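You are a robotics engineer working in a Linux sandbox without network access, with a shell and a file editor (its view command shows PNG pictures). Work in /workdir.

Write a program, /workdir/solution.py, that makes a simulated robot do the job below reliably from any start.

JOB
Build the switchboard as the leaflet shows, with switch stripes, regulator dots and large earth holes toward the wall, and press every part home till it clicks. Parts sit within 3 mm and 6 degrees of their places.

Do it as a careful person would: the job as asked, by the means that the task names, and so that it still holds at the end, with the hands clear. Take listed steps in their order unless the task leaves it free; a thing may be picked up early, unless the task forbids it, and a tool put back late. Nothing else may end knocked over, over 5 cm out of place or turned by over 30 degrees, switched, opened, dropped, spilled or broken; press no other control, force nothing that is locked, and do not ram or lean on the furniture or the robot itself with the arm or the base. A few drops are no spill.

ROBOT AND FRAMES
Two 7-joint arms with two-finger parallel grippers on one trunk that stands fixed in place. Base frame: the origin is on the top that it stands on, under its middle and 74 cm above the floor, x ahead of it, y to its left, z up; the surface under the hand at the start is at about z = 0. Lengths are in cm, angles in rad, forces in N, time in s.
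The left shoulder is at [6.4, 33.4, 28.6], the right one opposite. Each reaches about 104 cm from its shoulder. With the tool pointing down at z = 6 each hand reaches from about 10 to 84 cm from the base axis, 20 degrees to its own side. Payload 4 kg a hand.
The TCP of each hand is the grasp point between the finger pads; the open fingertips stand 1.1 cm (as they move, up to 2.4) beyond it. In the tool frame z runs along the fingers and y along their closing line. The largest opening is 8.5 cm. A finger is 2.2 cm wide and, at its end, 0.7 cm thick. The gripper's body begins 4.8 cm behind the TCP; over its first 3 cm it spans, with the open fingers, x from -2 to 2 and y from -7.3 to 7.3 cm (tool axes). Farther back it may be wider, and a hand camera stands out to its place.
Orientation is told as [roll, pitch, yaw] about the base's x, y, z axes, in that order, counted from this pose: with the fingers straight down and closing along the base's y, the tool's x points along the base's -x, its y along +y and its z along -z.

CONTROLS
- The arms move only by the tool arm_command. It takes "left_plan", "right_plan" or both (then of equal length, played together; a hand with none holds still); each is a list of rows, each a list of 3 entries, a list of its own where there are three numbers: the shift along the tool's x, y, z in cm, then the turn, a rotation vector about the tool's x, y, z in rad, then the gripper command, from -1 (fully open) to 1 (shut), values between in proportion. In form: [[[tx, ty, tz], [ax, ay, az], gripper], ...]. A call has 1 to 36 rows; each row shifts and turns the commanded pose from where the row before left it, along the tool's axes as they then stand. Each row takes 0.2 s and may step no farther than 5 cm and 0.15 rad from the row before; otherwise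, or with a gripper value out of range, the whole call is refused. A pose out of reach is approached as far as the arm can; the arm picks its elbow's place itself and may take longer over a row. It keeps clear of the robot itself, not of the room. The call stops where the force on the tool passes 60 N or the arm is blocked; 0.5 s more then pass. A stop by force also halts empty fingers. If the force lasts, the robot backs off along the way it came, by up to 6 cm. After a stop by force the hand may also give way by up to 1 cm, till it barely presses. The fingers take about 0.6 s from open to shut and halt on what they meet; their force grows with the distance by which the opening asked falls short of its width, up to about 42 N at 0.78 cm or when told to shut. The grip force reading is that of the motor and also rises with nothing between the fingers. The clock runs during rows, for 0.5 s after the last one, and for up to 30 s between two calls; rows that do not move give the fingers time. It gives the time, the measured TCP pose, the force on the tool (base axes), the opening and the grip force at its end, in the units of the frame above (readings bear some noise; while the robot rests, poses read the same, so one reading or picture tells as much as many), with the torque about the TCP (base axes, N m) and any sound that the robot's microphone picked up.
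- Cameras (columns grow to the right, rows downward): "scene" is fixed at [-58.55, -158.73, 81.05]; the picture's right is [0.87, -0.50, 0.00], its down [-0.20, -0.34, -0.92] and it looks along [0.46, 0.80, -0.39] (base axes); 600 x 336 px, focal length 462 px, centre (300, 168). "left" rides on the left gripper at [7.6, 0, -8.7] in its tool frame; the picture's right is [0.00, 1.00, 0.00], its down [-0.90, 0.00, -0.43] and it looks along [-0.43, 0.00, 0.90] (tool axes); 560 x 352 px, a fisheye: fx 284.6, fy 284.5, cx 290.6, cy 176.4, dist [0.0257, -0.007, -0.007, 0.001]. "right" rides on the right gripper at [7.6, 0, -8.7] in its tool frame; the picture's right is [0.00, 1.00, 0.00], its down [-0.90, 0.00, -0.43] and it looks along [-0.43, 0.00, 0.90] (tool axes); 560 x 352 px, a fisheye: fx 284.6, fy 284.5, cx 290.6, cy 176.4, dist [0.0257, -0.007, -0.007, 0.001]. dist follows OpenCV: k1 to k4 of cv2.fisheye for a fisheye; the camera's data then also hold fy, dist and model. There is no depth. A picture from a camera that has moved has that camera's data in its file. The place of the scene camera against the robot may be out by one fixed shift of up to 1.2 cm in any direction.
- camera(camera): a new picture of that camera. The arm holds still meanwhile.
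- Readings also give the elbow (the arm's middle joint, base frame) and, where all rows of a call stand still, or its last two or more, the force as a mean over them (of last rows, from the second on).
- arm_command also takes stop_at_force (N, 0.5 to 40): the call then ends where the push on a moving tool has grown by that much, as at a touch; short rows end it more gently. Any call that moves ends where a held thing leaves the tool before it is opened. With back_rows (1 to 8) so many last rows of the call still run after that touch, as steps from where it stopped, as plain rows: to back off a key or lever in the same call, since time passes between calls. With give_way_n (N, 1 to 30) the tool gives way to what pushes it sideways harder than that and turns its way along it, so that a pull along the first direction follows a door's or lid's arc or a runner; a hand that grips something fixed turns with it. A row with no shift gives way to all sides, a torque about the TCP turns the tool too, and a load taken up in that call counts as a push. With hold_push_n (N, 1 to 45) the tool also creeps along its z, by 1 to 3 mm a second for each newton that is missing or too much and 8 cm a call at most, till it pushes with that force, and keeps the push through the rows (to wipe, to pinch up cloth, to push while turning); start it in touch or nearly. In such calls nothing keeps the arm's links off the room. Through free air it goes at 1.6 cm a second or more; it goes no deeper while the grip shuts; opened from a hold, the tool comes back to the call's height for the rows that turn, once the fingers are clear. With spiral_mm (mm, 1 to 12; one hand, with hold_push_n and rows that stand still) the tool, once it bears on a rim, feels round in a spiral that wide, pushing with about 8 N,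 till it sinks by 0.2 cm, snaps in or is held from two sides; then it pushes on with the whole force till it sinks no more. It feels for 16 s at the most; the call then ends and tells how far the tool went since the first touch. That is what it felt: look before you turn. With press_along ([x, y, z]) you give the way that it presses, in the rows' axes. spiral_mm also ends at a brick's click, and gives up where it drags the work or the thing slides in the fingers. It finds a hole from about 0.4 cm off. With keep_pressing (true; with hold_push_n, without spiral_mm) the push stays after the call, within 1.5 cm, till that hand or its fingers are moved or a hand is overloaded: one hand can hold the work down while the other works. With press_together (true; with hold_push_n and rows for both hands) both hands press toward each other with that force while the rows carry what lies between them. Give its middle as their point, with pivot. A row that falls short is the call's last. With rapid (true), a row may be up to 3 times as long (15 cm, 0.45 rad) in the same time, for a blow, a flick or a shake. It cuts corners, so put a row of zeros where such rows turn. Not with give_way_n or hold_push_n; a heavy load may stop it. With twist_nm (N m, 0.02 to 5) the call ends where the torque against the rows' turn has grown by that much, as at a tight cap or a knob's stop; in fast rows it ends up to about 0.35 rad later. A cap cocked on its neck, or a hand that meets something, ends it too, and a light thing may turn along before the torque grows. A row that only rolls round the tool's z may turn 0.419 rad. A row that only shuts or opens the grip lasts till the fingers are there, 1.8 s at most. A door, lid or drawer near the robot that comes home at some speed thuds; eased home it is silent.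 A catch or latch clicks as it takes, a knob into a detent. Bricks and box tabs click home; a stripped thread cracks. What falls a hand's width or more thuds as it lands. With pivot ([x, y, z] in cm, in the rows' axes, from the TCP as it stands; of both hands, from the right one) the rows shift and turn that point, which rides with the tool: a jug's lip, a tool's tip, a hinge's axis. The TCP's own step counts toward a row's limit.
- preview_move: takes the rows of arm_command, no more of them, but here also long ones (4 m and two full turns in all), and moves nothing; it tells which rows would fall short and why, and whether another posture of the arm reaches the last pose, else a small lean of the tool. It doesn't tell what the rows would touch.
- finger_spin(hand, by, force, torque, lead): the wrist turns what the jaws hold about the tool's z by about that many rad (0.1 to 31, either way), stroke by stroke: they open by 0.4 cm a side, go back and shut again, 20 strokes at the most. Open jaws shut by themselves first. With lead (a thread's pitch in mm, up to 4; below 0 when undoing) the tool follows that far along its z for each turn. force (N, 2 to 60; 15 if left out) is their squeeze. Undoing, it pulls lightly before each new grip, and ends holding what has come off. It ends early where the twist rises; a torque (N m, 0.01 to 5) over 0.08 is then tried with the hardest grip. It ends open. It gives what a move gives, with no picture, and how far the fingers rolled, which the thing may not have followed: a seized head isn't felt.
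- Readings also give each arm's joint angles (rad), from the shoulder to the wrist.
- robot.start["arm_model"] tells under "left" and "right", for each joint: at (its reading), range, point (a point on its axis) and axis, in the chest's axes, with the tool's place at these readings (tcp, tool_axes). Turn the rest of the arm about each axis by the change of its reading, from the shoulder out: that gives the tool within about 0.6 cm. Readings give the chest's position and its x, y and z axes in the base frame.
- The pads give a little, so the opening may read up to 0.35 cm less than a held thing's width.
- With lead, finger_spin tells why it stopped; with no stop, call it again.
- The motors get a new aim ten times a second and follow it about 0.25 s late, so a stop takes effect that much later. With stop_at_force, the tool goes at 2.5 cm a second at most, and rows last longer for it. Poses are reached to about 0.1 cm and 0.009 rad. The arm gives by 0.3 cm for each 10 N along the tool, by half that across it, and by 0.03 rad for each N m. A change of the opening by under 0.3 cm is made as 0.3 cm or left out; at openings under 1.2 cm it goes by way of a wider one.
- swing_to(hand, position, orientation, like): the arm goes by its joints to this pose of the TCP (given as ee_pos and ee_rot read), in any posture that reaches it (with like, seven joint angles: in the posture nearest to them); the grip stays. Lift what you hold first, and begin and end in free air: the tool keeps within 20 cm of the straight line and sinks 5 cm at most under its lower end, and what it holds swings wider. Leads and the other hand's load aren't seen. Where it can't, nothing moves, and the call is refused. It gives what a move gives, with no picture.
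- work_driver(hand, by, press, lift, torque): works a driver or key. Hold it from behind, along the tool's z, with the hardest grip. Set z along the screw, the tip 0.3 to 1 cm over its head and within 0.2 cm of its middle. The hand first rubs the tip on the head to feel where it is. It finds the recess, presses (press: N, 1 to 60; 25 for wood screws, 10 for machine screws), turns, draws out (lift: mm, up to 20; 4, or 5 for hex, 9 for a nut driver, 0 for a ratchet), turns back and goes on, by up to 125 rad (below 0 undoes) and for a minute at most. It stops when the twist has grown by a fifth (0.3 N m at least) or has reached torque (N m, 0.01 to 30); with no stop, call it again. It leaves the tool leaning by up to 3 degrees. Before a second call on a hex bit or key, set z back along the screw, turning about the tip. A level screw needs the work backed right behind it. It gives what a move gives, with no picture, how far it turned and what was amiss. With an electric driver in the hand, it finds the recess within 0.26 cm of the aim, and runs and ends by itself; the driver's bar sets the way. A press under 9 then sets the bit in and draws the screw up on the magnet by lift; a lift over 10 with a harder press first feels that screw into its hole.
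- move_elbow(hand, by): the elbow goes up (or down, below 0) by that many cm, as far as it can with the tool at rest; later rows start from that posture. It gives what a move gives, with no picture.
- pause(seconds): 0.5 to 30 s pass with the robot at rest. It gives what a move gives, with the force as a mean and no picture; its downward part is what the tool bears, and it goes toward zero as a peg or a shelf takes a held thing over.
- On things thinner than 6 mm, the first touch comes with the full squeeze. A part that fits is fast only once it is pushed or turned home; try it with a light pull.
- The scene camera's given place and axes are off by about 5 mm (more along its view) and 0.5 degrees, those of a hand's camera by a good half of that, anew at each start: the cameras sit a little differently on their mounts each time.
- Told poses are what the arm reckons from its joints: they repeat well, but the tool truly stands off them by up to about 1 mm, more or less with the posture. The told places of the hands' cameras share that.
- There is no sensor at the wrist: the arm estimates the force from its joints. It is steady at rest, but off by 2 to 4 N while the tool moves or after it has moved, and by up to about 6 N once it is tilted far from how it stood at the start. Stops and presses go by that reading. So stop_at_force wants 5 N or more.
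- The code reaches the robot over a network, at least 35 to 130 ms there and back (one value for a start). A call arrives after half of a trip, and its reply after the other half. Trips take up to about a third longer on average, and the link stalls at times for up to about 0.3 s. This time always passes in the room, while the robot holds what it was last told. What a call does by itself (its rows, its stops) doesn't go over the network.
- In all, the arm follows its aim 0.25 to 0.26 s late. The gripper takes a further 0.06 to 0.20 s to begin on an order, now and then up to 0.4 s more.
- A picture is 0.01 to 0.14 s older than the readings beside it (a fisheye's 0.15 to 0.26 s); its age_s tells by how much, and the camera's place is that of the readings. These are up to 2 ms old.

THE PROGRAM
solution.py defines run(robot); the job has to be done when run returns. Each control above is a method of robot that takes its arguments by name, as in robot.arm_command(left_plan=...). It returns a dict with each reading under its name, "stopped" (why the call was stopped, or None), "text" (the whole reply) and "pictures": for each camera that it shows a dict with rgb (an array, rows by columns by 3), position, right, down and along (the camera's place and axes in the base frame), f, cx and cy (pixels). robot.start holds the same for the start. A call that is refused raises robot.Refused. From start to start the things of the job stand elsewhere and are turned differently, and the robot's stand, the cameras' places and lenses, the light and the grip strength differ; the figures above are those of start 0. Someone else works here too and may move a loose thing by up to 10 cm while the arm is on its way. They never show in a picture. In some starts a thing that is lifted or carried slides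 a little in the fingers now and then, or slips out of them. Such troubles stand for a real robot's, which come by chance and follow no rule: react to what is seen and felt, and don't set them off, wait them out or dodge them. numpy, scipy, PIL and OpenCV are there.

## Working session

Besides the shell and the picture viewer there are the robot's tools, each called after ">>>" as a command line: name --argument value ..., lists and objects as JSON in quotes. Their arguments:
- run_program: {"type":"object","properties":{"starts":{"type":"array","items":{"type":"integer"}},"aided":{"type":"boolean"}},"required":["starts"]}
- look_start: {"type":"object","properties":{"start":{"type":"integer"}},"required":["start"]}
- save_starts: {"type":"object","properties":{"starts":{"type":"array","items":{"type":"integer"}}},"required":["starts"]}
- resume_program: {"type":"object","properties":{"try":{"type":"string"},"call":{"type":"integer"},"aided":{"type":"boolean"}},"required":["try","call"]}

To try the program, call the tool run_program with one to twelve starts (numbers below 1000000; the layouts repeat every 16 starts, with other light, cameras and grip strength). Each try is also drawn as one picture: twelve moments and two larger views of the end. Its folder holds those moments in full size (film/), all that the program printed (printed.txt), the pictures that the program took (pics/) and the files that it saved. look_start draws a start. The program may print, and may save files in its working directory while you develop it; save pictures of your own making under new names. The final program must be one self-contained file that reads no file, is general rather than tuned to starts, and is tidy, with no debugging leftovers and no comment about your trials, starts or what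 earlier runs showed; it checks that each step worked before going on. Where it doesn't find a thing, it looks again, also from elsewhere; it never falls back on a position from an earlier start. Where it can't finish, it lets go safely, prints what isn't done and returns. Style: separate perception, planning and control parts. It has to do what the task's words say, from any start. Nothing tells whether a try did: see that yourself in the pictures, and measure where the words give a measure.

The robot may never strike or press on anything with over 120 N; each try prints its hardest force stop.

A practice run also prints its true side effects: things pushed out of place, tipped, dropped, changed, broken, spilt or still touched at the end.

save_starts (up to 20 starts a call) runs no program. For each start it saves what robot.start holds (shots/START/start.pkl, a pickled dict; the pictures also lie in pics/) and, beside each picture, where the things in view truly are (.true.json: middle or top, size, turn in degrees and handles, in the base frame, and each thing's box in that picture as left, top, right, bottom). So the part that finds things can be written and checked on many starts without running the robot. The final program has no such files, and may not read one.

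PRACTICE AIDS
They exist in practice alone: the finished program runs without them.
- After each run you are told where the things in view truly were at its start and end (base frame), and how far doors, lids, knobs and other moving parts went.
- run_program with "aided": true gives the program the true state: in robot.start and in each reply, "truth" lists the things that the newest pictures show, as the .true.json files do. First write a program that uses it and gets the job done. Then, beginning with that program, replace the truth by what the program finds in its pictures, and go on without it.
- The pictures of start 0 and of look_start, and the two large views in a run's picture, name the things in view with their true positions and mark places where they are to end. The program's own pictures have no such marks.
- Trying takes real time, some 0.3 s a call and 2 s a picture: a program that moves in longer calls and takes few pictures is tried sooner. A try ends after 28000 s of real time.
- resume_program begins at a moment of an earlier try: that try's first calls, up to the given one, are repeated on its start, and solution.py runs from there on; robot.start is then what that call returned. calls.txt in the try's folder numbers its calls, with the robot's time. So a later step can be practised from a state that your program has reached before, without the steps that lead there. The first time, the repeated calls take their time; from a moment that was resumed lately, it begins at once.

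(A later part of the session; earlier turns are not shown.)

```bash
cd /workdir; cat src/bb_robot.py src/c_picture.py src/d_fit.py
```

```text
# ======================================================================================
# The robot's shape and kinematics
# ======================================================================================

SIDES = ("left", "right")
WIDEST = 8.5
LINK_RADIUS = 5.0
MAST_BALLS = np.concatenate([balls_along([0, 0, 1], [0, 0, 5.5], 3, 5.1), [[-15, 0, 87, 11]]])
MAST_BOXES = [Box.between(pose(), (-13.5, -3.6, 8.8), (8.5, 3.6, 12.9)),
              Box.between(pose((-1.3, 0, 12), turn(Y * -0.23)), (-3.8, -3, 0), (3.2, 3, 80))]


def fingertip(opening):
    """How far the fingertips stand beyond the TCP."""
    return np.sqrt(32.66 - (opening / 2 - 0.5) ** 2) - 3.29


def hand_balls(opening, narrowest):
    """The hand in the tool's frame, for all openings between these two."""
    inner, tip = opening / 2, fingertip(narrowest)
    half = [(x, inner + out, tip - back, 0) for x in (-1.1, 0, 1.1) for out, back in ((0, 0), (0.7, 0), (1.4, 0.6))]
    half += [(x, inner + 0.7, tip - back, 0.8) for x in (-0.45, 0.45) for back in (1.3, 2.4, 3.5)]
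    half += [(0, inner + 1.2, tip - 5.5, 2.1), (0, inner / 2 + 3.4, -5.4, 2.1), (0, 5.4, -7.5, 2.2),
             (0, 2, -7, 2.3), (5.8, 2.6, -15.2, 2.6)]
    middle = [(8.1, 0, -9.9, 2.4), (5, 0, -11.5, 2.2), (-3.8, 0, -10.2, 2.6)]
    return np.concatenate([half, np.array(half) * [1, -1, 1, 1], middle, balls_along(Z * -12.5, Z * -31, 6, 4.4)])


def finger_boxes(tool, opening):
    """What the fingers hide from their own camera."""
    inner, tip = opening / 2, fingertip(opening)
    spans = [(1.1, inner, inner + 1.45, tip - 4, tip), (1.9, inner, inner + 3.2, tip - 6.5, tip - 3.7),
             (1.9, inner / 2, 7.5, -8, min(-4.2, tip - 7.5))]
    return [Box.between(tool @ flat_pose(0, 0, 0, yaw), (-x, near, back), (x, far, front))
            for yaw in (0, np.pi) for x, near, far, back, front in spans]


def joint_turns(angles, axis):
    """Rotation matrices about y (axis 1) or z (axis 2)."""
    first, second = (axis + 1) % 3, (axis + 2) % 3
    result = np.zeros(np.shape(angles) + (3, 3))
    result[..., axis, axis] = 1
    result[..., first, first] = result[..., second, second] = np.cos(angles)
    result[..., second, first] = np.sin(angles)
    result[..., first, second] = -result[..., second, first]
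    return result


def chain(angles):
    """The rotation of joints that turn about z, y, z and so on."""
    result = joint_turns(angles[0], 2)
    for index, angle in enumerate(angles[1:]):
        result = result @ joint_turns(angle, 1 + index % 2)
    return result


def wrapped(angle):
    return (angle + np.pi) % (2 * np.pi) - np.pi


class Kinematics:
    """One arm, measured from the robot's model of it stretched straight up."""
    SWIVELS = np.array([0, 0.45, -0.45, 0.95, -0.95, 1.5, -1.5])

    def __init__(self, model, chest):
        points, axes = np.array(model["point"]) + chest, unit(np.array(model["axis"]))
        tool = pose(np.array(model["tcp"]) + chest, Rotation.from_matrix(np.transpose(model["tool_axes"])).as_matrix())
        for index in reversed(range(7)):
            undo = pose(points[index], turn(-axes[index] * model["at"][index])) @ pose(-points[index])
            points[index + 1:], axes[index + 1:] = place(undo, points[index + 1:]), axes[index + 1:] @ undo[:3, :3].T
            tool = undo @ tool
        self.signs = np.sign((axes * [Z, Y, Z, Y, Z, Y, Z]).sum(1))
        self.limits = np.array(model["range"]).T
        self.shoulder = np.r_[points[0, :2], points[1, 2]]
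        self.upper_arm = np.array([0, points[2, 1] - points[0, 1], points[3, 2] - points[1, 2]])
        self.forearm = np.array([0, points[4, 1] - points[2, 1], points[5, 2] - points[3, 2]])
        self.hand_length = tool[2, 3] - points[5, 2]
        self.tool_axes = tool[:3, :3]
        self.column = balls_along(self.shoulder * [1, 1, 0.05], self.shoulder, 8, LINK_RADIUS + 0.3)

    def forward(self, joints):
        """Elbow, wrist and tool pose for any array of postures."""
        angles = np.moveaxis(joints * self.signs, -1, 0)
        upper = chain(angles[:2])
        lower = upper @ chain(angles[2:4])
        hand = lower @ chain(angles[4:])
        elbow = self.shoulder + upper @ self.upper_arm
        wrist = elbow + lower @ self.forearm
        tool = np.zeros(elbow.shape[:-1] + (4, 4))
        tool[..., :3, :3], tool[..., 3, 3] = hand @ self.tool_axes, 1
        tool[..., :3, 3] = wrist + hand[..., 2] * self.hand_length
        return elbow, wrist, tool

    def links(self, elbow, wrist):
        shoulder = np.broadcast_to(self.shoulder, elbow.shape)
        return np.concatenate([balls_along(shoulder, elbow, 9, LINK_RADIUS + 0.4)[..., 1:, :],
                               balls_along(elbow, wrist, 7, LINK_RADIUS)[..., 1:, :]], -2)

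    def balls(self, joints, opening):
        """The whole arm in one posture."""
        elbow, wrist, tool = self.forward(joints)
        hand = hand_balls(opening, opening)
        hand = np.column_stack([place(tool, hand[:, :3]), hand[:, 3]])
        return np.concatenate([self.column, self.links(elbow, wrist), hand[hand[:, 3] > 0]])

    def postures(self, tools):
        """All elbow-up postures for each tool pose, and how awkward each is (infinite if impossible)."""
        (_, first, upper), (_, second, lower), swivel = self.upper_arm, self.forearm, self.SWIVELS
        hand = tools[:, None, :3, :3] @ self.tool_axes.T
        wrist = tools[:, None, :3, 3] - hand[..., 2] * self.hand_length - self.shoulder
        excess = (wrist ** 2).sum(-1) - self.upper_arm @ self.upper_arm - self.forearm @ self.forearm
        with np.errstate(invalid="ignore", divide="ignore"):
            a, b = 2 * upper * lower, 2 * first * lower * np.sin(swivel)
            bend = np.arctan2(b, a) + np.arccos((excess - 2 * first * second * np.cos(swivel)) / np.hypot(a, b))
            local = self.upper_arm + chain([swivel, bend]) @ self.forearm
            radius = np.hypot(wrist[..., 0], wrist[..., 1])
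            heading = np.arctan2(wrist[..., 1], wrist[..., 0]) - np.arcsin(local[..., 1] / radius)
            lean = (np.arctan2(np.sqrt(radius ** 2 - local[..., 1] ** 2), wrist[..., 2])
                    - np.arctan2(local[..., 0], local[..., 2]))
            rest = np.swapaxes(chain([heading, lean, swivel, bend]), -1, -2) @ hand
            angles = np.stack(np.broadcast_arrays(
                heading, lean, swivel, bend, np.arctan2(rest[..., 1, 2], rest[..., 0, 2]),
                np.arccos(np.clip(rest[..., 2, 2], -1, 1)), np.arctan2(rest[..., 2, 1], -rest[..., 2, 0])), -1)
        flipped = angles * [1, 1, 1, 1, 1, -1, 1] + np.array([0, 0, 0, 0, np.pi, 0, np.pi])
        joints = np.nan_to_num(wrapped(np.concatenate([angles, flipped], 1)) * self.signs, nan=np.pi)
        room = np.minimum(joints - self.limits[0], self.limits[1] - joints).min(-1)
        size = np.abs(joints)
        cost = 2 * size[..., 2] + 3 * ramp(room, 0.25, 0) + 5 * ramp(size[..., 3], 0.75, 0.3)
        cost += 3 * ramp(size[..., 4], 1.6, 3) + 3 * ramp(size[..., 0], 2.0, 3)
        return joints, np.where((room > 0.05) & (size[..., 3] > 0.3), cost, np.inf)


def swing_time(first, second):
    return 0.8 + 2.9 * np.abs(first - second).max(-1)


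# ======================================================================================
# Perception: pictures
# ======================================================================================

@dataclass
class Picture:
    """A picture with its projection. The camera's frame is right, down, along."""
    rgb: np.ndarray
    usable: np.ndarray
    frame: np.ndarray
    focal: np.ndarray
    centre: np.ndarray
    fisheye: np.ndarray = None
    robot: tuple = ()     # balls that stand for the robot's body
    screens: tuple = ()   # boxes that may hide some of what is sought

    @staticmethod
    def from_reply(data, mount=np.eye(4)):
        rgb = np.asarray(data["rgb"], np.float32)
        axes = Rotation.from_matrix(np.array([data["right"], data["down"], data["along"]], float).T)
        picture = Picture(rgb, np.ones(rgb.shape[:2], np.uint8), pose(data["position"], axes.as_matrix()) @ mount,
                          np.array([data["f"], data.get("fy", data["f"])], float), np.array([data["cx"], data["cy"]]))
        if data.get("model") == "fisheye":
            picture.fisheye = np.r_[np.array(data["dist"], float)[::-1], 1]
            picture.usable[:] = 0
            cv2.circle(picture.usable, tuple(picture.centre.astype(int).tolist()), 312, 1, -1)
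        return picture

    @property
    def eye(self):
        return self.frame[:3, 3]

    def project(self, points, frame=None):
        frame = self.frame if frame is None else frame
        local = (points - frame[:3, 3]) @ frame[:3, :3]
        if self.fisheye is None:
            return self.centre + self.focal * local[..., :2] / np.maximum(local[..., 2:], 1e-3)
        radius = np.maximum(np.hypot(local[..., 0], local[..., 1]), 1e-9)
        angle = np.minimum(np.arctan2(radius, local[..., 2]), 1.45)
        bent = angle * np.polyval(self.fisheye, angle * angle)
        return self.centre + self.focal * local[..., :2] * (bent / radius)[..., None]

    def rays(self, pixels):
        flat = (np.asarray(pixels, float) - self.centre) / self.focal
        if self.fisheye is None:
            return np.concatenate([flat, np.ones_like(flat[..., :1])], -1) @ self.frame[:3, :3].T
        angle = bent = np.maximum(np.linalg.norm(flat, axis=-1, keepdims=True), 1e-9)
        for _ in range(4):
            angle = bent / np.polyval(self.fisheye, angle * angle)
        return np.concatenate([flat * np.sin(angle) / bent, np.cos(angle)], -1) @ self.frame[:3, :3].T

    def on_plane(self, pixels, height):
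        rays = self.rays(pixels)
        return self.eye + rays * (height - self.eye[2]) / np.minimum(rays[..., 2:], -1e-3)

    def shows(self, pixels):
        return sample(self.usable, pixels, cv2.INTER_NEAREST) > 0

    def screened(self, points):
        return np.any([np.zeros(len(points), bool)] + [box.hides(points, self.eye) for box in self.screens], 0)

    def close_up(self, point, radius, scale=None):
        """The neighbourhood of a point as a plain camera aimed at it would see it; scale is in px per cm."""
        distance = np.linalg.norm(point - self.eye)
        native = self.focal[0] / distance
        scale = scale or float(np.clip(native, 9, min(24, 280 / radius)))
        along = (point - self.eye) / distance
        right = unit(np.cross(self.frame[:3, 1], along))
        half = int(radius * scale)
        view = Picture(None, None, pose(self.eye, np.column_stack([right, np.cross(along, right), along])),
                       np.full(2, scale * distance), np.full(2, float(half)), screens=self.screens)
        steps = np.arange(2 * half + 1)
        pixels = self.project(self.eye + view.rays(np.dstack(np.meshgrid(steps, steps))))
        smooth = cv2.GaussianBlur(self.rgb, (0, 0), 0.4 * native / scale) if native > 1.4 * scale else self.rgb
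        view.rgb = np.maximum(sample(smooth, pixels, cv2.INTER_CUBIC, cv2.BORDER_REPLICATE), 0)
        view.usable = sample(self.usable, pixels, cv2.INTER_NEAREST)
        return view

    def paint_box(self, image, box, value, margin=0.0):
        corners = box.corners(margin)
        first, second = np.triu_indices(8, 1)
        share = np.linspace(0, 1, 9)[:, None, None]
        points = (corners[first] * share + corners[second] * (1 - share)).reshape(-1, 3)
        points = points[(points - self.eye) @ self.frame[:3, 2] > 0.5]
        if len(points) > 2:
            hull = cv2.convexHull(np.clip(self.project(points), -3000, 3000).round().astype(np.int32))
            cv2.fillConvexPoly(image, hull, value)

    def paint_ball(self, image, ball, value):
        offset = ball[:3] - self.eye
        distance = np.linalg.norm(offset)
        if distance > ball[3] and offset @ self.frame[:3, 2] > -0.1 * distance:
            side = unit(np.cross(offset, [0.31, 0.57, 0.76]))
            rim = disc(2 * ball[3], 0)[:, :2] @ [side, np.cross(side, offset / distance)]
            cv2.fillConvexPoly(image, cv2.convexHull(self.project(ball[:3] + rim).round().astype(np.int32)), value)

    def hide(self, boxes, margin=0.0):
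        for box in boxes:
            self.paint_box(self.usable, box, 0, margin)

    def labels(self, shape, at):
        """For each pixel the patch of the shape that it shows, with the shape at this pose."""
        image = np.zeros(self.usable.shape, np.uint8)
        corners = np.clip(self.project(place(at, shape.corners)), -2000, 2000)
        corners = (corners * 16).round().astype(np.int32)
        eye = place(inverse(at), self.eye)
        depth = np.maximum(shape.spans[:, 0] - eye[2], eye[2] - shape.spans[:, 1])
        order = np.lexsort((shape.normals[:, 2].round(2), -depth))
        for face in order[shape.facing(eye)[order]]:
            cv2.fillConvexPoly(image, corners[shape.faces[face]], int(shape.patches[face]), cv2.LINE_8, 4)
        return image


def sample(image, pixels, method=cv2.INTER_LINEAR, border=cv2.BORDER_CONSTANT):
    flat = np.clip(pixels, -1e4, 1e4).astype(np.float32).reshape(-1, 2)
    values = cv2.remap(image, np.resize(flat, (len(flat) // 1000 + 1, 1000, 2)), None, method, borderMode=border)
    return values.reshape((-1,) + image.shape[2:])[:len(flat)].reshape(pixels.shape[:-1] + image.shape[2:])


def colour_features(rgb):
    """Log brightness, and the red and blue shares against green."""
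    logs = np.log(rgb + 6.0)
    return np.stack([logs.mean(-1), logs[..., 0] - logs[..., 1], logs[..., 2] - logs[..., 1]], -1)


def ramp(value, zero, one):
    return np.clip((value - zero) / (one - zero), 0, 1)


def greenness(features):
    """How much greener than grey a colour is; low for wood, floor and all parts."""
    red, blue = features[..., 1], features[..., 2]
    return np.minimum(-(red + blue) / 2, 0.06 - 1.2 * red)


def peak(response, steps):
    """The place and height of each row's maximum, between the samples."""
    rows = np.arange(len(response))
    best = np.clip(response.argmax(1), 1, len(steps) - 2)
    before, top, after = response[rows, best - 1], response[rows, best], response[rows, best + 1]
    between = np.clip(0.5 * (before - after) / np.minimum(before - 2 * top + after, -1e-6), -1, 1)
    return steps[best] + between * (steps[1] - steps[0]), np.where(top >= np.maximum(before, after), top, 0)


def edge_pixels(picture, points, along, frame=None):
    """Pixels of points on edges, with each edge's normal in the picture."""
    pixels = picture.project(points, frame)
    tangents = unit(picture.project(points + 0.01 * along, frame) - pixels)
    return pixels, np.column_stack([-tangents[:, 1], tangents[:, 0]])


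def profiles(image, pixels, normals, steps):
    """The picture's values across edges, averaged along them a little."""
    across = pixels[:, None] + steps[:, None] * normals[:, None]
    along = np.column_stack([normals[:, 1], -normals[:, 0]])[:, None]
    return sum(sample(image, across + side * along, cv2.INTER_CUBIC) for side in (-1, 0, 1)) / 3


# ======================================================================================
# Perception: fitting the parts' shapes
# ======================================================================================

def patch_colours(view, shape, labels):
    count = len(shape.materials)
    inner = cv2.erode(labels, np.ones((3, 3))) == cv2.dilate(labels, np.ones((3, 3)))
    weights = (view.usable * np.where(inner, 1.0, 0.02)).ravel()
    sums = [np.bincount(labels.ravel(), weights * view.rgb[..., channel].ravel(), count) for channel in range(3)]
    return np.column_stack(sums) / (np.bincount(labels.ravel(), weights, count)[:, None] + 1e-6)


def match_edges(view, shape, at, reach):
    """Seeks the shape's visible edges in the view, up to reach pixels from where they should be.

    Gives points of the shape, their edges' normals, where they were found, and how clearly.
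    """
    labels = view.labels(shape, at)
    colours = patch_colours(view, shape, labels)
    first = np.flatnonzero(shape.facing(place(inverse(at), view.eye))[shape.face_of_corner])
    lines = shape.corners[shape.next_corner[first]] - shape.corners[first]
    counts = np.ceil(np.linalg.norm(lines, axis=1) / 0.3).astype(int)
    edge = np.repeat(np.arange(len(first)), counts)
    share = (np.arange(len(edge)) - (np.cumsum(counts) - counts)[edge] + 0.5) / counts[edge]
    points = shape.corners[first[edge]] + lines[edge] * share[:, None]
    pixels, normals = edge_pixels(view, place(at, points), unit(lines[edge]) @ at[:3, :3].T)
    inside, outside = (sample(labels, pixels + side * normals, cv2.INTER_NEAREST) for side in (-1.3, 1.3))
    own = inside == shape.patches[shape.face_of_corner[first[edge]]]
    keep = (outside < inside) & (outside == 0 if shape.smooth else own)
    keep &= view.shows(pixels + 2 * normals) & view.shows(pixels - 2 * normals) & ~view.screened(place(at, points))
    points, pixels, normals, inside, outside = (a[keep] for a in (points, pixels, normals, inside, outside))
    if not len(points):
        return points, normals, pixels, np.zeros(0)
    steps = np.arange(-reach - 1.5, reach + 1.6, 0.5)
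    values = profiles(view.rgb, pixels, normals, steps)
    contrast = np.where(outside[:, None] == 0, values[:, -2:].mean(1), colours[outside]) - colours[inside]
    response = ((values[:, 4:] - values[:, :-4]) * unit(contrast)[:, None]).sum(-1)
    offsets, strength = peak(response * (1 - 0.4 * (steps[2:-2] / (reach + 0.5)) ** 2), steps[2:-2])
    clarity = ramp(np.minimum(strength, np.linalg.norm(contrast, axis=1)), 6, 40)
    return points, normals, pixels + offsets[:, None] * normals, clarity


def adjust(views, shape, poses, count, reaches):
    """Finds count unknowns, each expected within about 1, so that the shape's edges meet those in the views.

    poses(unknowns) gives the shape's pose for each view.
    """
    unknowns = np.zeros(count)
    for reach in reaches:
        matches = [match_edges(view, shape, at, reach) for view, at in zip(views, poses(unknowns))]
        clarity = np.concatenate([match[3] for match in matches])

        def misses(trial):
            return np.concatenate([((view.project(place(at, points)) - found) * normals).sum(1)
                                   for view, at, (points, normals, found, _) in zip(views, poses(trial), matches)])

        miss = misses(unknowns)
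        slopes = np.column_stack([(misses(unknowns + step) - miss) / 0.01 for step in 0.01 * np.eye(count)])
        step = np.zeros(count)
        for softness in reach * np.array([1, 0.6, 0.4, 0.3]):
            weighted = slopes.T * clarity / (1 + ((miss + slopes @ step) / softness) ** 2)
            step = -np.linalg.solve(weighted @ slopes + np.eye(count), weighted @ miss + unknowns)
        unknowns = unknowns + step
    return unknowns


def nudge(amounts):
    return pose(amounts[:3], turn(amounts[3:]))


def refine(views, shape, start, axes, freedom, reaches=(3, 2, 1.5, 1.5)):
    """The pose at which the shape fits; freedom is how far it may be off along and about these axes."""
    pivot = pose(place(start, shape.centre), axes)
    spread = np.diag(freedom)[np.flatnonzero(freedom)]

    def poses(unknowns):
        return [pivot @ nudge(unknowns @ spread) @ inverse(pivot) @ start] * len(views)

    return poses(adjust(views, shape, poses, len(spread), reaches))[0]


def agreement(view, shape, at):
    """The share of the shape's visible edges that the view shows in their place."""
    points, normals, found, clarity = match_edges(view, shape, at, 3)
    miss = ((view.project(place(at, points)) - found) * normals).sum(1)
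    return float((ramp(clarity, 0, 0.3) * ramp(np.abs(miss), 1.6, 0.6)).sum() / (len(points) + 3))


def calibrate(pictures, board):
    """The board's pose and the error of the camera's mount, from several pictures of the empty board."""
    views = [picture.close_up(board[:3, 3], 16) for picture in pictures]
    spread = np.diag([1, 1, 0, 0, 0, 0.05])[[0, 1, 5]]

    def solution(unknowns):
        return board @ nudge(unknowns[:3] @ spread), nudge(unknowns[3:] * np.repeat([0.12, 0.001], 3))

    def poses(unknowns):
        at, mount = solution(unknowns)
        return [picture.frame @ inverse(mount) @ inverse(picture.frame) @ at for picture in pictures]

    best = adjust(views, BOARD, poses, 9, (8, 6, 4, 3, 2, 1.5, 1.5))
    return *solution(best), np.median([agreement(view, BOARD, at) for view, at in zip(views, poses(best))])


def measure_hold(picture, tool, kind, hold):
    """The part's pose in the tool's frame as the picture shows it between the fingers, and how well it fits.

    A part may have sunk in the fingers; less often it has shifted along them or tipped.
    """
    shape, meant = kind.shape, tool @ hold
    if kind is not COVER:
        picture = replace(picture, usable=np.ones_like(picture.usable))
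    centre, radius = place(meant, shape.centre), min(shape.radius + 1.8, 11)
    view, coarse = picture.close_up(centre, radius), picture.close_up(centre, radius, 9)
    axes = flat_pose(0, 0, 0, np.arctan2(-tool[0, 1], tool[1, 1]))[:3, :3]
    pivot = pose(place(tool, Z * 1.9), axes)
    freedom = [0.012, 0.03, 0.1, 0.004, 0.012 * (not shape.smooth), 0.005]
    changes = [(0, sunk, 0) for sunk in (0, 0.3, 0.6)]
    if not shape.smooth:
        changes += [(shift, 0, 0) for shift in (-1.2, -0.8, -0.4, 0.4, 0.8, 1.2)]
        changes += [(0, sunk, pitch) for sunk in (0, 0.4) for pitch in (-0.3, -0.12, 0.12, 0.3)]
    fits = []
    for shift, sunk, pitch in changes:
        at = pivot @ pose((shift, 0, -sunk), turn(pitch * Y)) @ inverse(pivot) @ meant
        at = refine([view], shape, refine([coarse], shape, at, axes, freedom, (3, 2)), axes, freedom)
        fit = agreement(view, shape, at)
        surprise = 0.15 * ramp(apart(place(at, shape.centre), centre), 0, 0.35) + 0.6 * pose_gap(at, meant)[1]
        surprise += 0.05 * sunk
        fits.append((fit - surprise, inverse(tool) @ at, fit))
    return max(fits, key=lambda fit: fit[0])[1:]


def shows_seated(picture, kind, home):
    """Whether the picture shows a part of this kind at this pose."""
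    view = picture.close_up(place(home, kind.shape.centre), kind.shape.radius + 2)
    at = refine([view], kind.shape, home, home[:3, :3], [0.2, 0.2, 0.3, 0.02, 0.02, 0.03], (4, 3, 2, 1.5))
    distance, angle = pose_gap(at, home)
    return distance < 0.7 and angle < 0.12 and agreement(view, kind.shape, at) > kind.shape.least_fit
```

```bash
cd /workdir; cat src/e_sight.py src/ee_stray.py
```

```text
# ======================================================================================
# Perception: telling the parts apart
# ======================================================================================

# Colour features less those of the table nearby: means, then spreads.
# Two rows for each material: its upright faces, then those that face up.
# The last row is for things of a stronger green than the table's.
LOOKS = np.array([
    [-0.50, 0.00, -0.02, 0.45, 0.055, 0.075], [0.00, 0.00, 0.00, 0.18, 0.035, 0.035],
    [-0.90, 0.11, 0.05, 0.35, 0.060, 0.110], [-0.20, 0.18, 0.19, 0.22, 0.040, 0.045],
    [0.25, 0.12, 0.10, 0.36, 0.050, 0.070], [0.88, 0.17, 0.16, 0.24, 0.040, 0.040],
    [0.00, 0.12, 0.10, 0.36, 0.050, 0.070], [0.60, 0.17, 0.17, 0.24, 0.040, 0.040],
    [-0.55, 0.95, -0.05, 0.40, 0.400, 0.150], [0.00, 0.95, 0.05, 0.35, 0.400, 0.150],
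    [-0.50, 0.70, -0.65, 0.35, 0.170, 0.300], [0.20, 0.65, -0.60, 0.28, 0.200, 0.300],
    [-0.05, 0.17, 0.20, 0.20, 0.040, 0.045], [0.10, 0.17, 0.20, 0.18, 0.035, 0.040],
    [-0.30, 0.30, -0.15, 0.30, 0.120, 0.120], [0.08, 0.36, -0.13, 0.20, 0.090, 0.070],
    [-0.50, -0.55, -0.45, 0.40, 0.170, 0.220],
], np.float32)
LEVEL = [0.5, 0.5, 0.08, 0, 0, 0.15]


def table_colours(picture):
    """For each pixel the colour features of the bare table around it."""
    features = colour_features(cv2.GaussianBlur(picture.rgb, (0, 0), 0.7))
    weight = ramp(greenness(features), 0.06, 0.13) * picture.usable
    sums = np.dstack([features * weight[..., None], weight]).astype(np.float32)
    sums = cv2.resize(sums, None, fx=0.25, fy=0.25, interpolation=cv2.INTER_AREA)
    sums = cv2.GaussianBlur(sums, (0, 0), 5) + 0.01 * cv2.GaussianBlur(sums, (0, 0), 25) + 1e-12
    return cv2.resize(sums[..., :3] / sums[..., 3:], picture.rgb.shape[1::-1])


def gains(picture, table, backdrop=np.arange(len(LOOKS)) < 2):
    """For each pixel and each row of LOOKS, how much better it explains the pixel than the backdrop's rows do."""
    off = ((colour_features(picture.rgb) - table)[..., None, :] - LOOKS[:, :3]) / LOOKS[:, 3:]
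    cost = 3.5 * np.log1p((off * off).sum(-1) / 4) + np.log(LOOKS[:, 3:]).sum(1)
    gain = np.clip(np.where(backdrop, cost, np.inf).min(-1, keepdims=True) - cost, -8, 8) * picture.usable[..., None]
    gain[..., :2] = 0
    return gain.astype(np.float32)


def looks_of(view, shape, at):
    """For each pixel the row of LOOKS that it would show; 0 beside the shape."""
    rows = 2 * shape.materials
    rows[shape.patches] += shape.normals @ at[2, :3] > 0.6
    return rows[view.labels(shape, at)]


@dataclass
class Sighting:
    poses: dict       # the best pose of each kind that it might be
    doubts: dict      # how much worse than the best each kind fits
    distance: float   # from which it was seen


class Neighbourhood:
    """The part of a picture around one thing, for trying shapes on it."""

    def __init__(self, picture, table, point, radius, scale=None):
        self.view = picture.close_up(point, radius, scale)
        self.gain = gains(self.view, sample(table, picture.project(point)[None], border=cv2.BORDER_REPLICATE)[0])
        self.scale = self.view.focal[0] / np.linalg.norm(point - picture.eye)

    def score(self, shape, at):
        rows = looks_of(self.view, shape, at)
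        return np.take_along_axis(self.gain, rows[..., None], -1).sum() / self.scale ** 2

    def best_shift(self, shape, at, reach):
        """The score and the pose after the best level shift of up to reach cm."""
        rows = looks_of(self.view, shape, at)
        down, right = np.nonzero(rows)
        steps = np.arange(-int(reach * self.scale), int(reach * self.scale) + 1, 2)
        shifts = grid(steps, steps).astype(int)
        height, width, count = self.gain.shape
        index = ((down * width + right) * count + rows[down, right])[:, None] + shifts @ [count, width * count]
        scores = self.gain.take(index, mode="clip").sum(0)
        centre = place(at, shape.centre)
        found = self.view.on_plane(self.view.project(centre) + shifts[scores.argmax()], centre[2])
        return scores.max() / self.scale ** 2, shifted(at, found - centre)

    def confirms(self, shape, at):
        """Whether the shape is in view at this pose, with its colours and edges, and is no piece of a larger thing."""
        inside = self.view.labels(shape, at) > 0
        if not inside.any() or self.view.usable[inside].mean() < 0.8:
            return False
        foreign = inside | (cv2.GaussianBlur(self.gain.max(-1), (0, 0), 0.12 * self.scale) > 2.2)
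        blobs = ndimage.label(ndimage.maximum_filter(foreign, int(0.45 * self.scale)))[0] * foreign
        beyond = (blobs == blobs[inside][0]) & (ndimage.distance_transform_edt(~inside) > 0.45 * self.scale)
        mean_gain = self.score(shape, at) * self.scale ** 2 / inside.sum()
        sharp = agreement(self.view, shape, at) > shape.least_fit
        return sharp and mean_gain > 0.7 and beyond.sum() < 1.5 * self.scale ** 2


def settled(kind, rough):
    """The resting pose of this kind that is nearest to a rough pose, or None."""
    rest = max(kind.rests, key=lambda candidate: candidate[2, :3] @ rough[2, :3])
    if rest[2, :3] @ rough[2, :3] < 0.94:
        return None
    at = flat_pose(0, 0, 0, yaw_of(rough @ inverse(rest))) @ rest
    return shifted(at, (place(rough, Z * 1.5) - place(at, Z * 1.5)) * [1, 1, 0])


def rough_poses(picture, table, point):
    """The best few guesses at what lies at this point, as (kind, pose). One kind stands for all of its size."""
    near = Neighbourhood(picture, table, point, 6.0, 5)
    manners = [(kind, rest) for kind in (WHITE_SWITCH, OUTLET, LENS, KNOB) for rest in kind.rests]
    manners += [(kind, rest) for kind in (INDICATOR, REGULATOR) for rest in kind.rests[6:]]
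    guesses = []
    for kind, rest in manners:
        level = abs(rest[2, 2]) > 0.97
        if level or min(rest[2, :2]) < -0.25:
            period = {"narrow": np.pi, "wide": np.pi / 2, "cap": 0.1}[kind.family] if level else 2 * np.pi
            tries = [near.best_shift(kind.shape, flat_pose(*point[:2], 0, yaw) @ rest, 2.0)
                     for yaw in np.arange(0, period - 0.01, np.pi / 12)]
            guesses.append((*max(tries, key=lambda attempt: attempt[0]), kind))
    guesses.sort(key=lambda guess: -guess[0])
    return [(kind, at) for score, at, kind in guesses[:3] if score > 0.75 * guesses[0][0]]


def identify(picture, table, guesses):
    """Tries each kind and each way round on rough (kind, pose) guesses; gives the best as a sighting, or None."""
    point = place(guesses[0][1], guesses[0][0].shape.centre)
    wide, near = Neighbourhood(picture, table, point, 4.6, 8), Neighbourhood(picture, table, point, 4.6)
    fits = []
    for guessed, rough in guesses:
        rough = refine([wide.view], guessed.shape, rough, np.eye(3), LEVEL, (4, 3, 2))
        for kind in [other for other in SMALL_KINDS if other.family == guessed.family]:
            if kind.family == "cap" and kind is not guessed:
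                continue
            for yaw in kind.similar_turns():
                at = settled(kind, rough @ flat_pose(0, 0, 0, yaw))
                if at is not None:
                    at = refine([near.view], kind.shape, at, np.eye(3), LEVEL, (3, 2, 1.5))
                    fits.append((near.score(kind.shape, at) + feature_support(near.view, kind.shape, at), kind, at))
    best, kind, at = max(fits, key=lambda fit: fit[0], default=(0, None, None))
    if kind is None or not near.confirms(kind.shape, at):
        return None
    fits = sorted((fit for fit in fits if fit[1].family == kind.family), key=lambda fit: fit[0])
    doubts, poses = {fit[1]: best - fit[0] for fit in fits}, {fit[1]: fit[2] for fit in fits}
    distance = float(np.linalg.norm(picture.eye - point))
    return Sighting(poses, doubts, distance)


def feature_support(view, shape, at):
    """How well the view bears out the edges of what stands on a module's face, or is drawn on it."""
    points, normals, found, clarity = match_edges(view, shape, at, 2)
    miss = ((view.project(place(at, points)) - found) * normals).sum(1)
    feature = (points[:, 2] > FACE - 0.01) & (np.abs(points[:, :2]) < shape.high[:2] - 0.1).all(1)
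    return 0.6 * float((ramp(clarity, 0, 0.3) * ramp(np.abs(miss), 1.4, 0.4) - 0.4)[feature].sum())


# ======================================================================================
# Perception: parts that lie on other things, in any pose
# ======================================================================================

def backdrop_of(view, things):
    """For each pixel the rows of LOOKS that these (shape, pose) things explain; later ones stand in front."""
    materials = np.zeros(view.usable.shape, np.uint8)
    for shape, at in things:
        labels = view.labels(shape, at)
        materials[labels > 0] = shape.materials[labels[labels > 0]]
    present = materials[..., None] == np.arange(len(LOOKS)) // 2
    present[..., 2 * WOOD:2 * WOOD + 2] |= present[..., :1]
    return ndimage.maximum_filter(present, (3, 3, 1))


class Evidence:
    """What several views say about each small cube of a region: the gains of the pixels in which it shows."""

    def __init__(self, views, view_gains, centre, reach, step):
        self.step, self.low = step, np.array([centre[0] - reach, centre[1] - reach, step / 2])
        axes = [np.arange(start, end, step) for start, end in zip(self.low, [*(centre[:2] + reach), 11.5])]
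        self.points, self.size = grid(*axes), np.array([len(axis) for axis in axes])
        self.sights = unit(np.array([view.eye for view in views]) - centre)
        self.gains = [sample(gain, view.project(self.points), cv2.INTER_NEAREST) * ~view.screened(self.points)[:, None]
                      for view, gain in zip(views, view_gains)]

    def peaks(self, shape, count):
        """The places where most speaks for a thing of this size and these materials."""
        rows = np.isin(np.arange(len(LOOKS)) // 2, shape.materials[1:])
        votes = sum(np.clip(gain[:, rows].max(1), -2, 4) for gain in self.gains).reshape(self.size)
        votes = ndimage.gaussian_filter(votes, np.array([1, 1, 0]) * shape.high[1] / 3 / self.step + 0.5).ravel()
        for _ in range(count):
            point = self.points[votes.argmax()]
            votes[np.linalg.norm((self.points - point)[:, :2], axis=1) < 1.5 * shape.high[1]] = -np.inf
            yield point

    def scores(self, shape, surface, centres, turns):
        """For each pose the gain over the shape's outline, in square cm, as a mean of the views."""
        points, faces, area = surface
        points = (points - shape.centre) @ np.swapaxes(turns, 1, 2) + centres[:, None]
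        normals = shape.normals[faces] @ np.swapaxes(turns, 1, 2)
        cubes = np.clip(((points - self.low) / self.step).round().astype(int), 0, self.size - 1)
        index = cubes @ [self.size[1] * self.size[2], self.size[2], 1] * len(LOOKS)
        index += 2 * shape.materials[shape.patches[faces]] + (normals[..., 2] > 0.6)
        total = sum(gain.take(index) * np.maximum(normals @ sight, 0) for gain, sight in zip(self.gains, self.sights))
        return (total / len(self.gains) - 10 * ramp(points[..., 2], 0, -0.5)).sum(1) * area

    def likely_poses(self, kind, point):
        """A random search around the point that narrows down; gives the best poses that it ends with."""
        shape, surface = kind.shape, kind.shape.surface(500)
        size, count = shape.radius, 3000
        centres = point + np.random.normal(0, [0.25 * size, 0.25 * size, 0.7], (count, 3))
        turns = turn(np.random.uniform(-np.pi, np.pi, (count, 1)) * Z)
        turns = (turn(np.random.normal(0, 0.15, (count, 3))) if kind is COVER else Rotation.random(count).as_matrix()) @ turns
        scores = self.scores(shape, surface, centres, turns)
        for spread, count in zip(np.geomspace(0.25, 0.015, 50) * size, np.geomspace(400, 12, 50).astype(int)):
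            best, tries = np.argsort(-scores)[:count], 1 + 250 // count
            centres, turns, scores = centres[best], turns[best], scores[best]
            steps = np.random.normal(0, spread, (tries * count, 6)) * np.random.rand(tries * count, 6) ** 0.5
            new_centres = np.tile(centres, (tries, 1)) + steps[:, :3]
            new_turns = turn(steps[:, 3:] * 2 / size) @ np.tile(turns, (tries, 1, 1))
            new_scores = self.scores(shape, surface, new_centres, new_turns)
            choice = np.r_[scores, new_scores].reshape(-1, count).argmax(0) * count + np.arange(count)
            centres, turns, scores = (np.concatenate(pair)[choice] for pair in
                                      ((centres, new_centres), (turns, new_turns), (scores, new_scores)))
        return [pose(centre, axes) @ pose(-shape.centre) for centre, axes in zip(centres, turns)]


def locate_stray(pictures, things, kind, centre):
    """The pose of a part of this kind that lies anyhow on or among the known things, and its merit; else None."""
    shape, surface, fits = kind.shape, kind.shape.surface(4000), []
    views = [picture.close_up(centre, 24, 8) for picture in pictures]
    view_gains = [gains(view, table_colours(view), backdrop_of(view, things)) for view in views]

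    def fitted(start):
        at = refine(close, shape, start, np.eye(3), [0.15] * 3 + [0.2 / shape.radius] * 3, (4, 3, 2, 1.5))
        gain = evidence.scores(shape, surface, place(at, shape.centre)[None], at[None, :3, :3])[0]
        fit = np.sort([agreement(view, shape, at) for view in close])[len(close) // 3:].mean()
        return at, fit, 4 * gain / (len(surface[0]) * surface[2])

    def merit(fit):
        return fit[1] * fit[2]

    for point in Evidence(views, view_gains, centre, 20, 0.5).peaks(shape, 3):
        evidence = Evidence(views, view_gains, point, 1.5 * shape.radius + 1, 0.12 + 0.025 * shape.radius)
        close = [picture.close_up(point, shape.radius + 3) for picture in pictures]
        best = max(map(fitted, evidence.likely_poses(kind, point)), key=merit)
        fits += [best] + [fitted(best[0] @ flat_pose(0, 0, 0, yaw)) for yaw in kind.similar_turns()[1:]]
    at, fit, gain = best = max(fits, key=merit)
    return (at, merit(best)) if gain > 0.7 and fit > shape.least_fit else None
```

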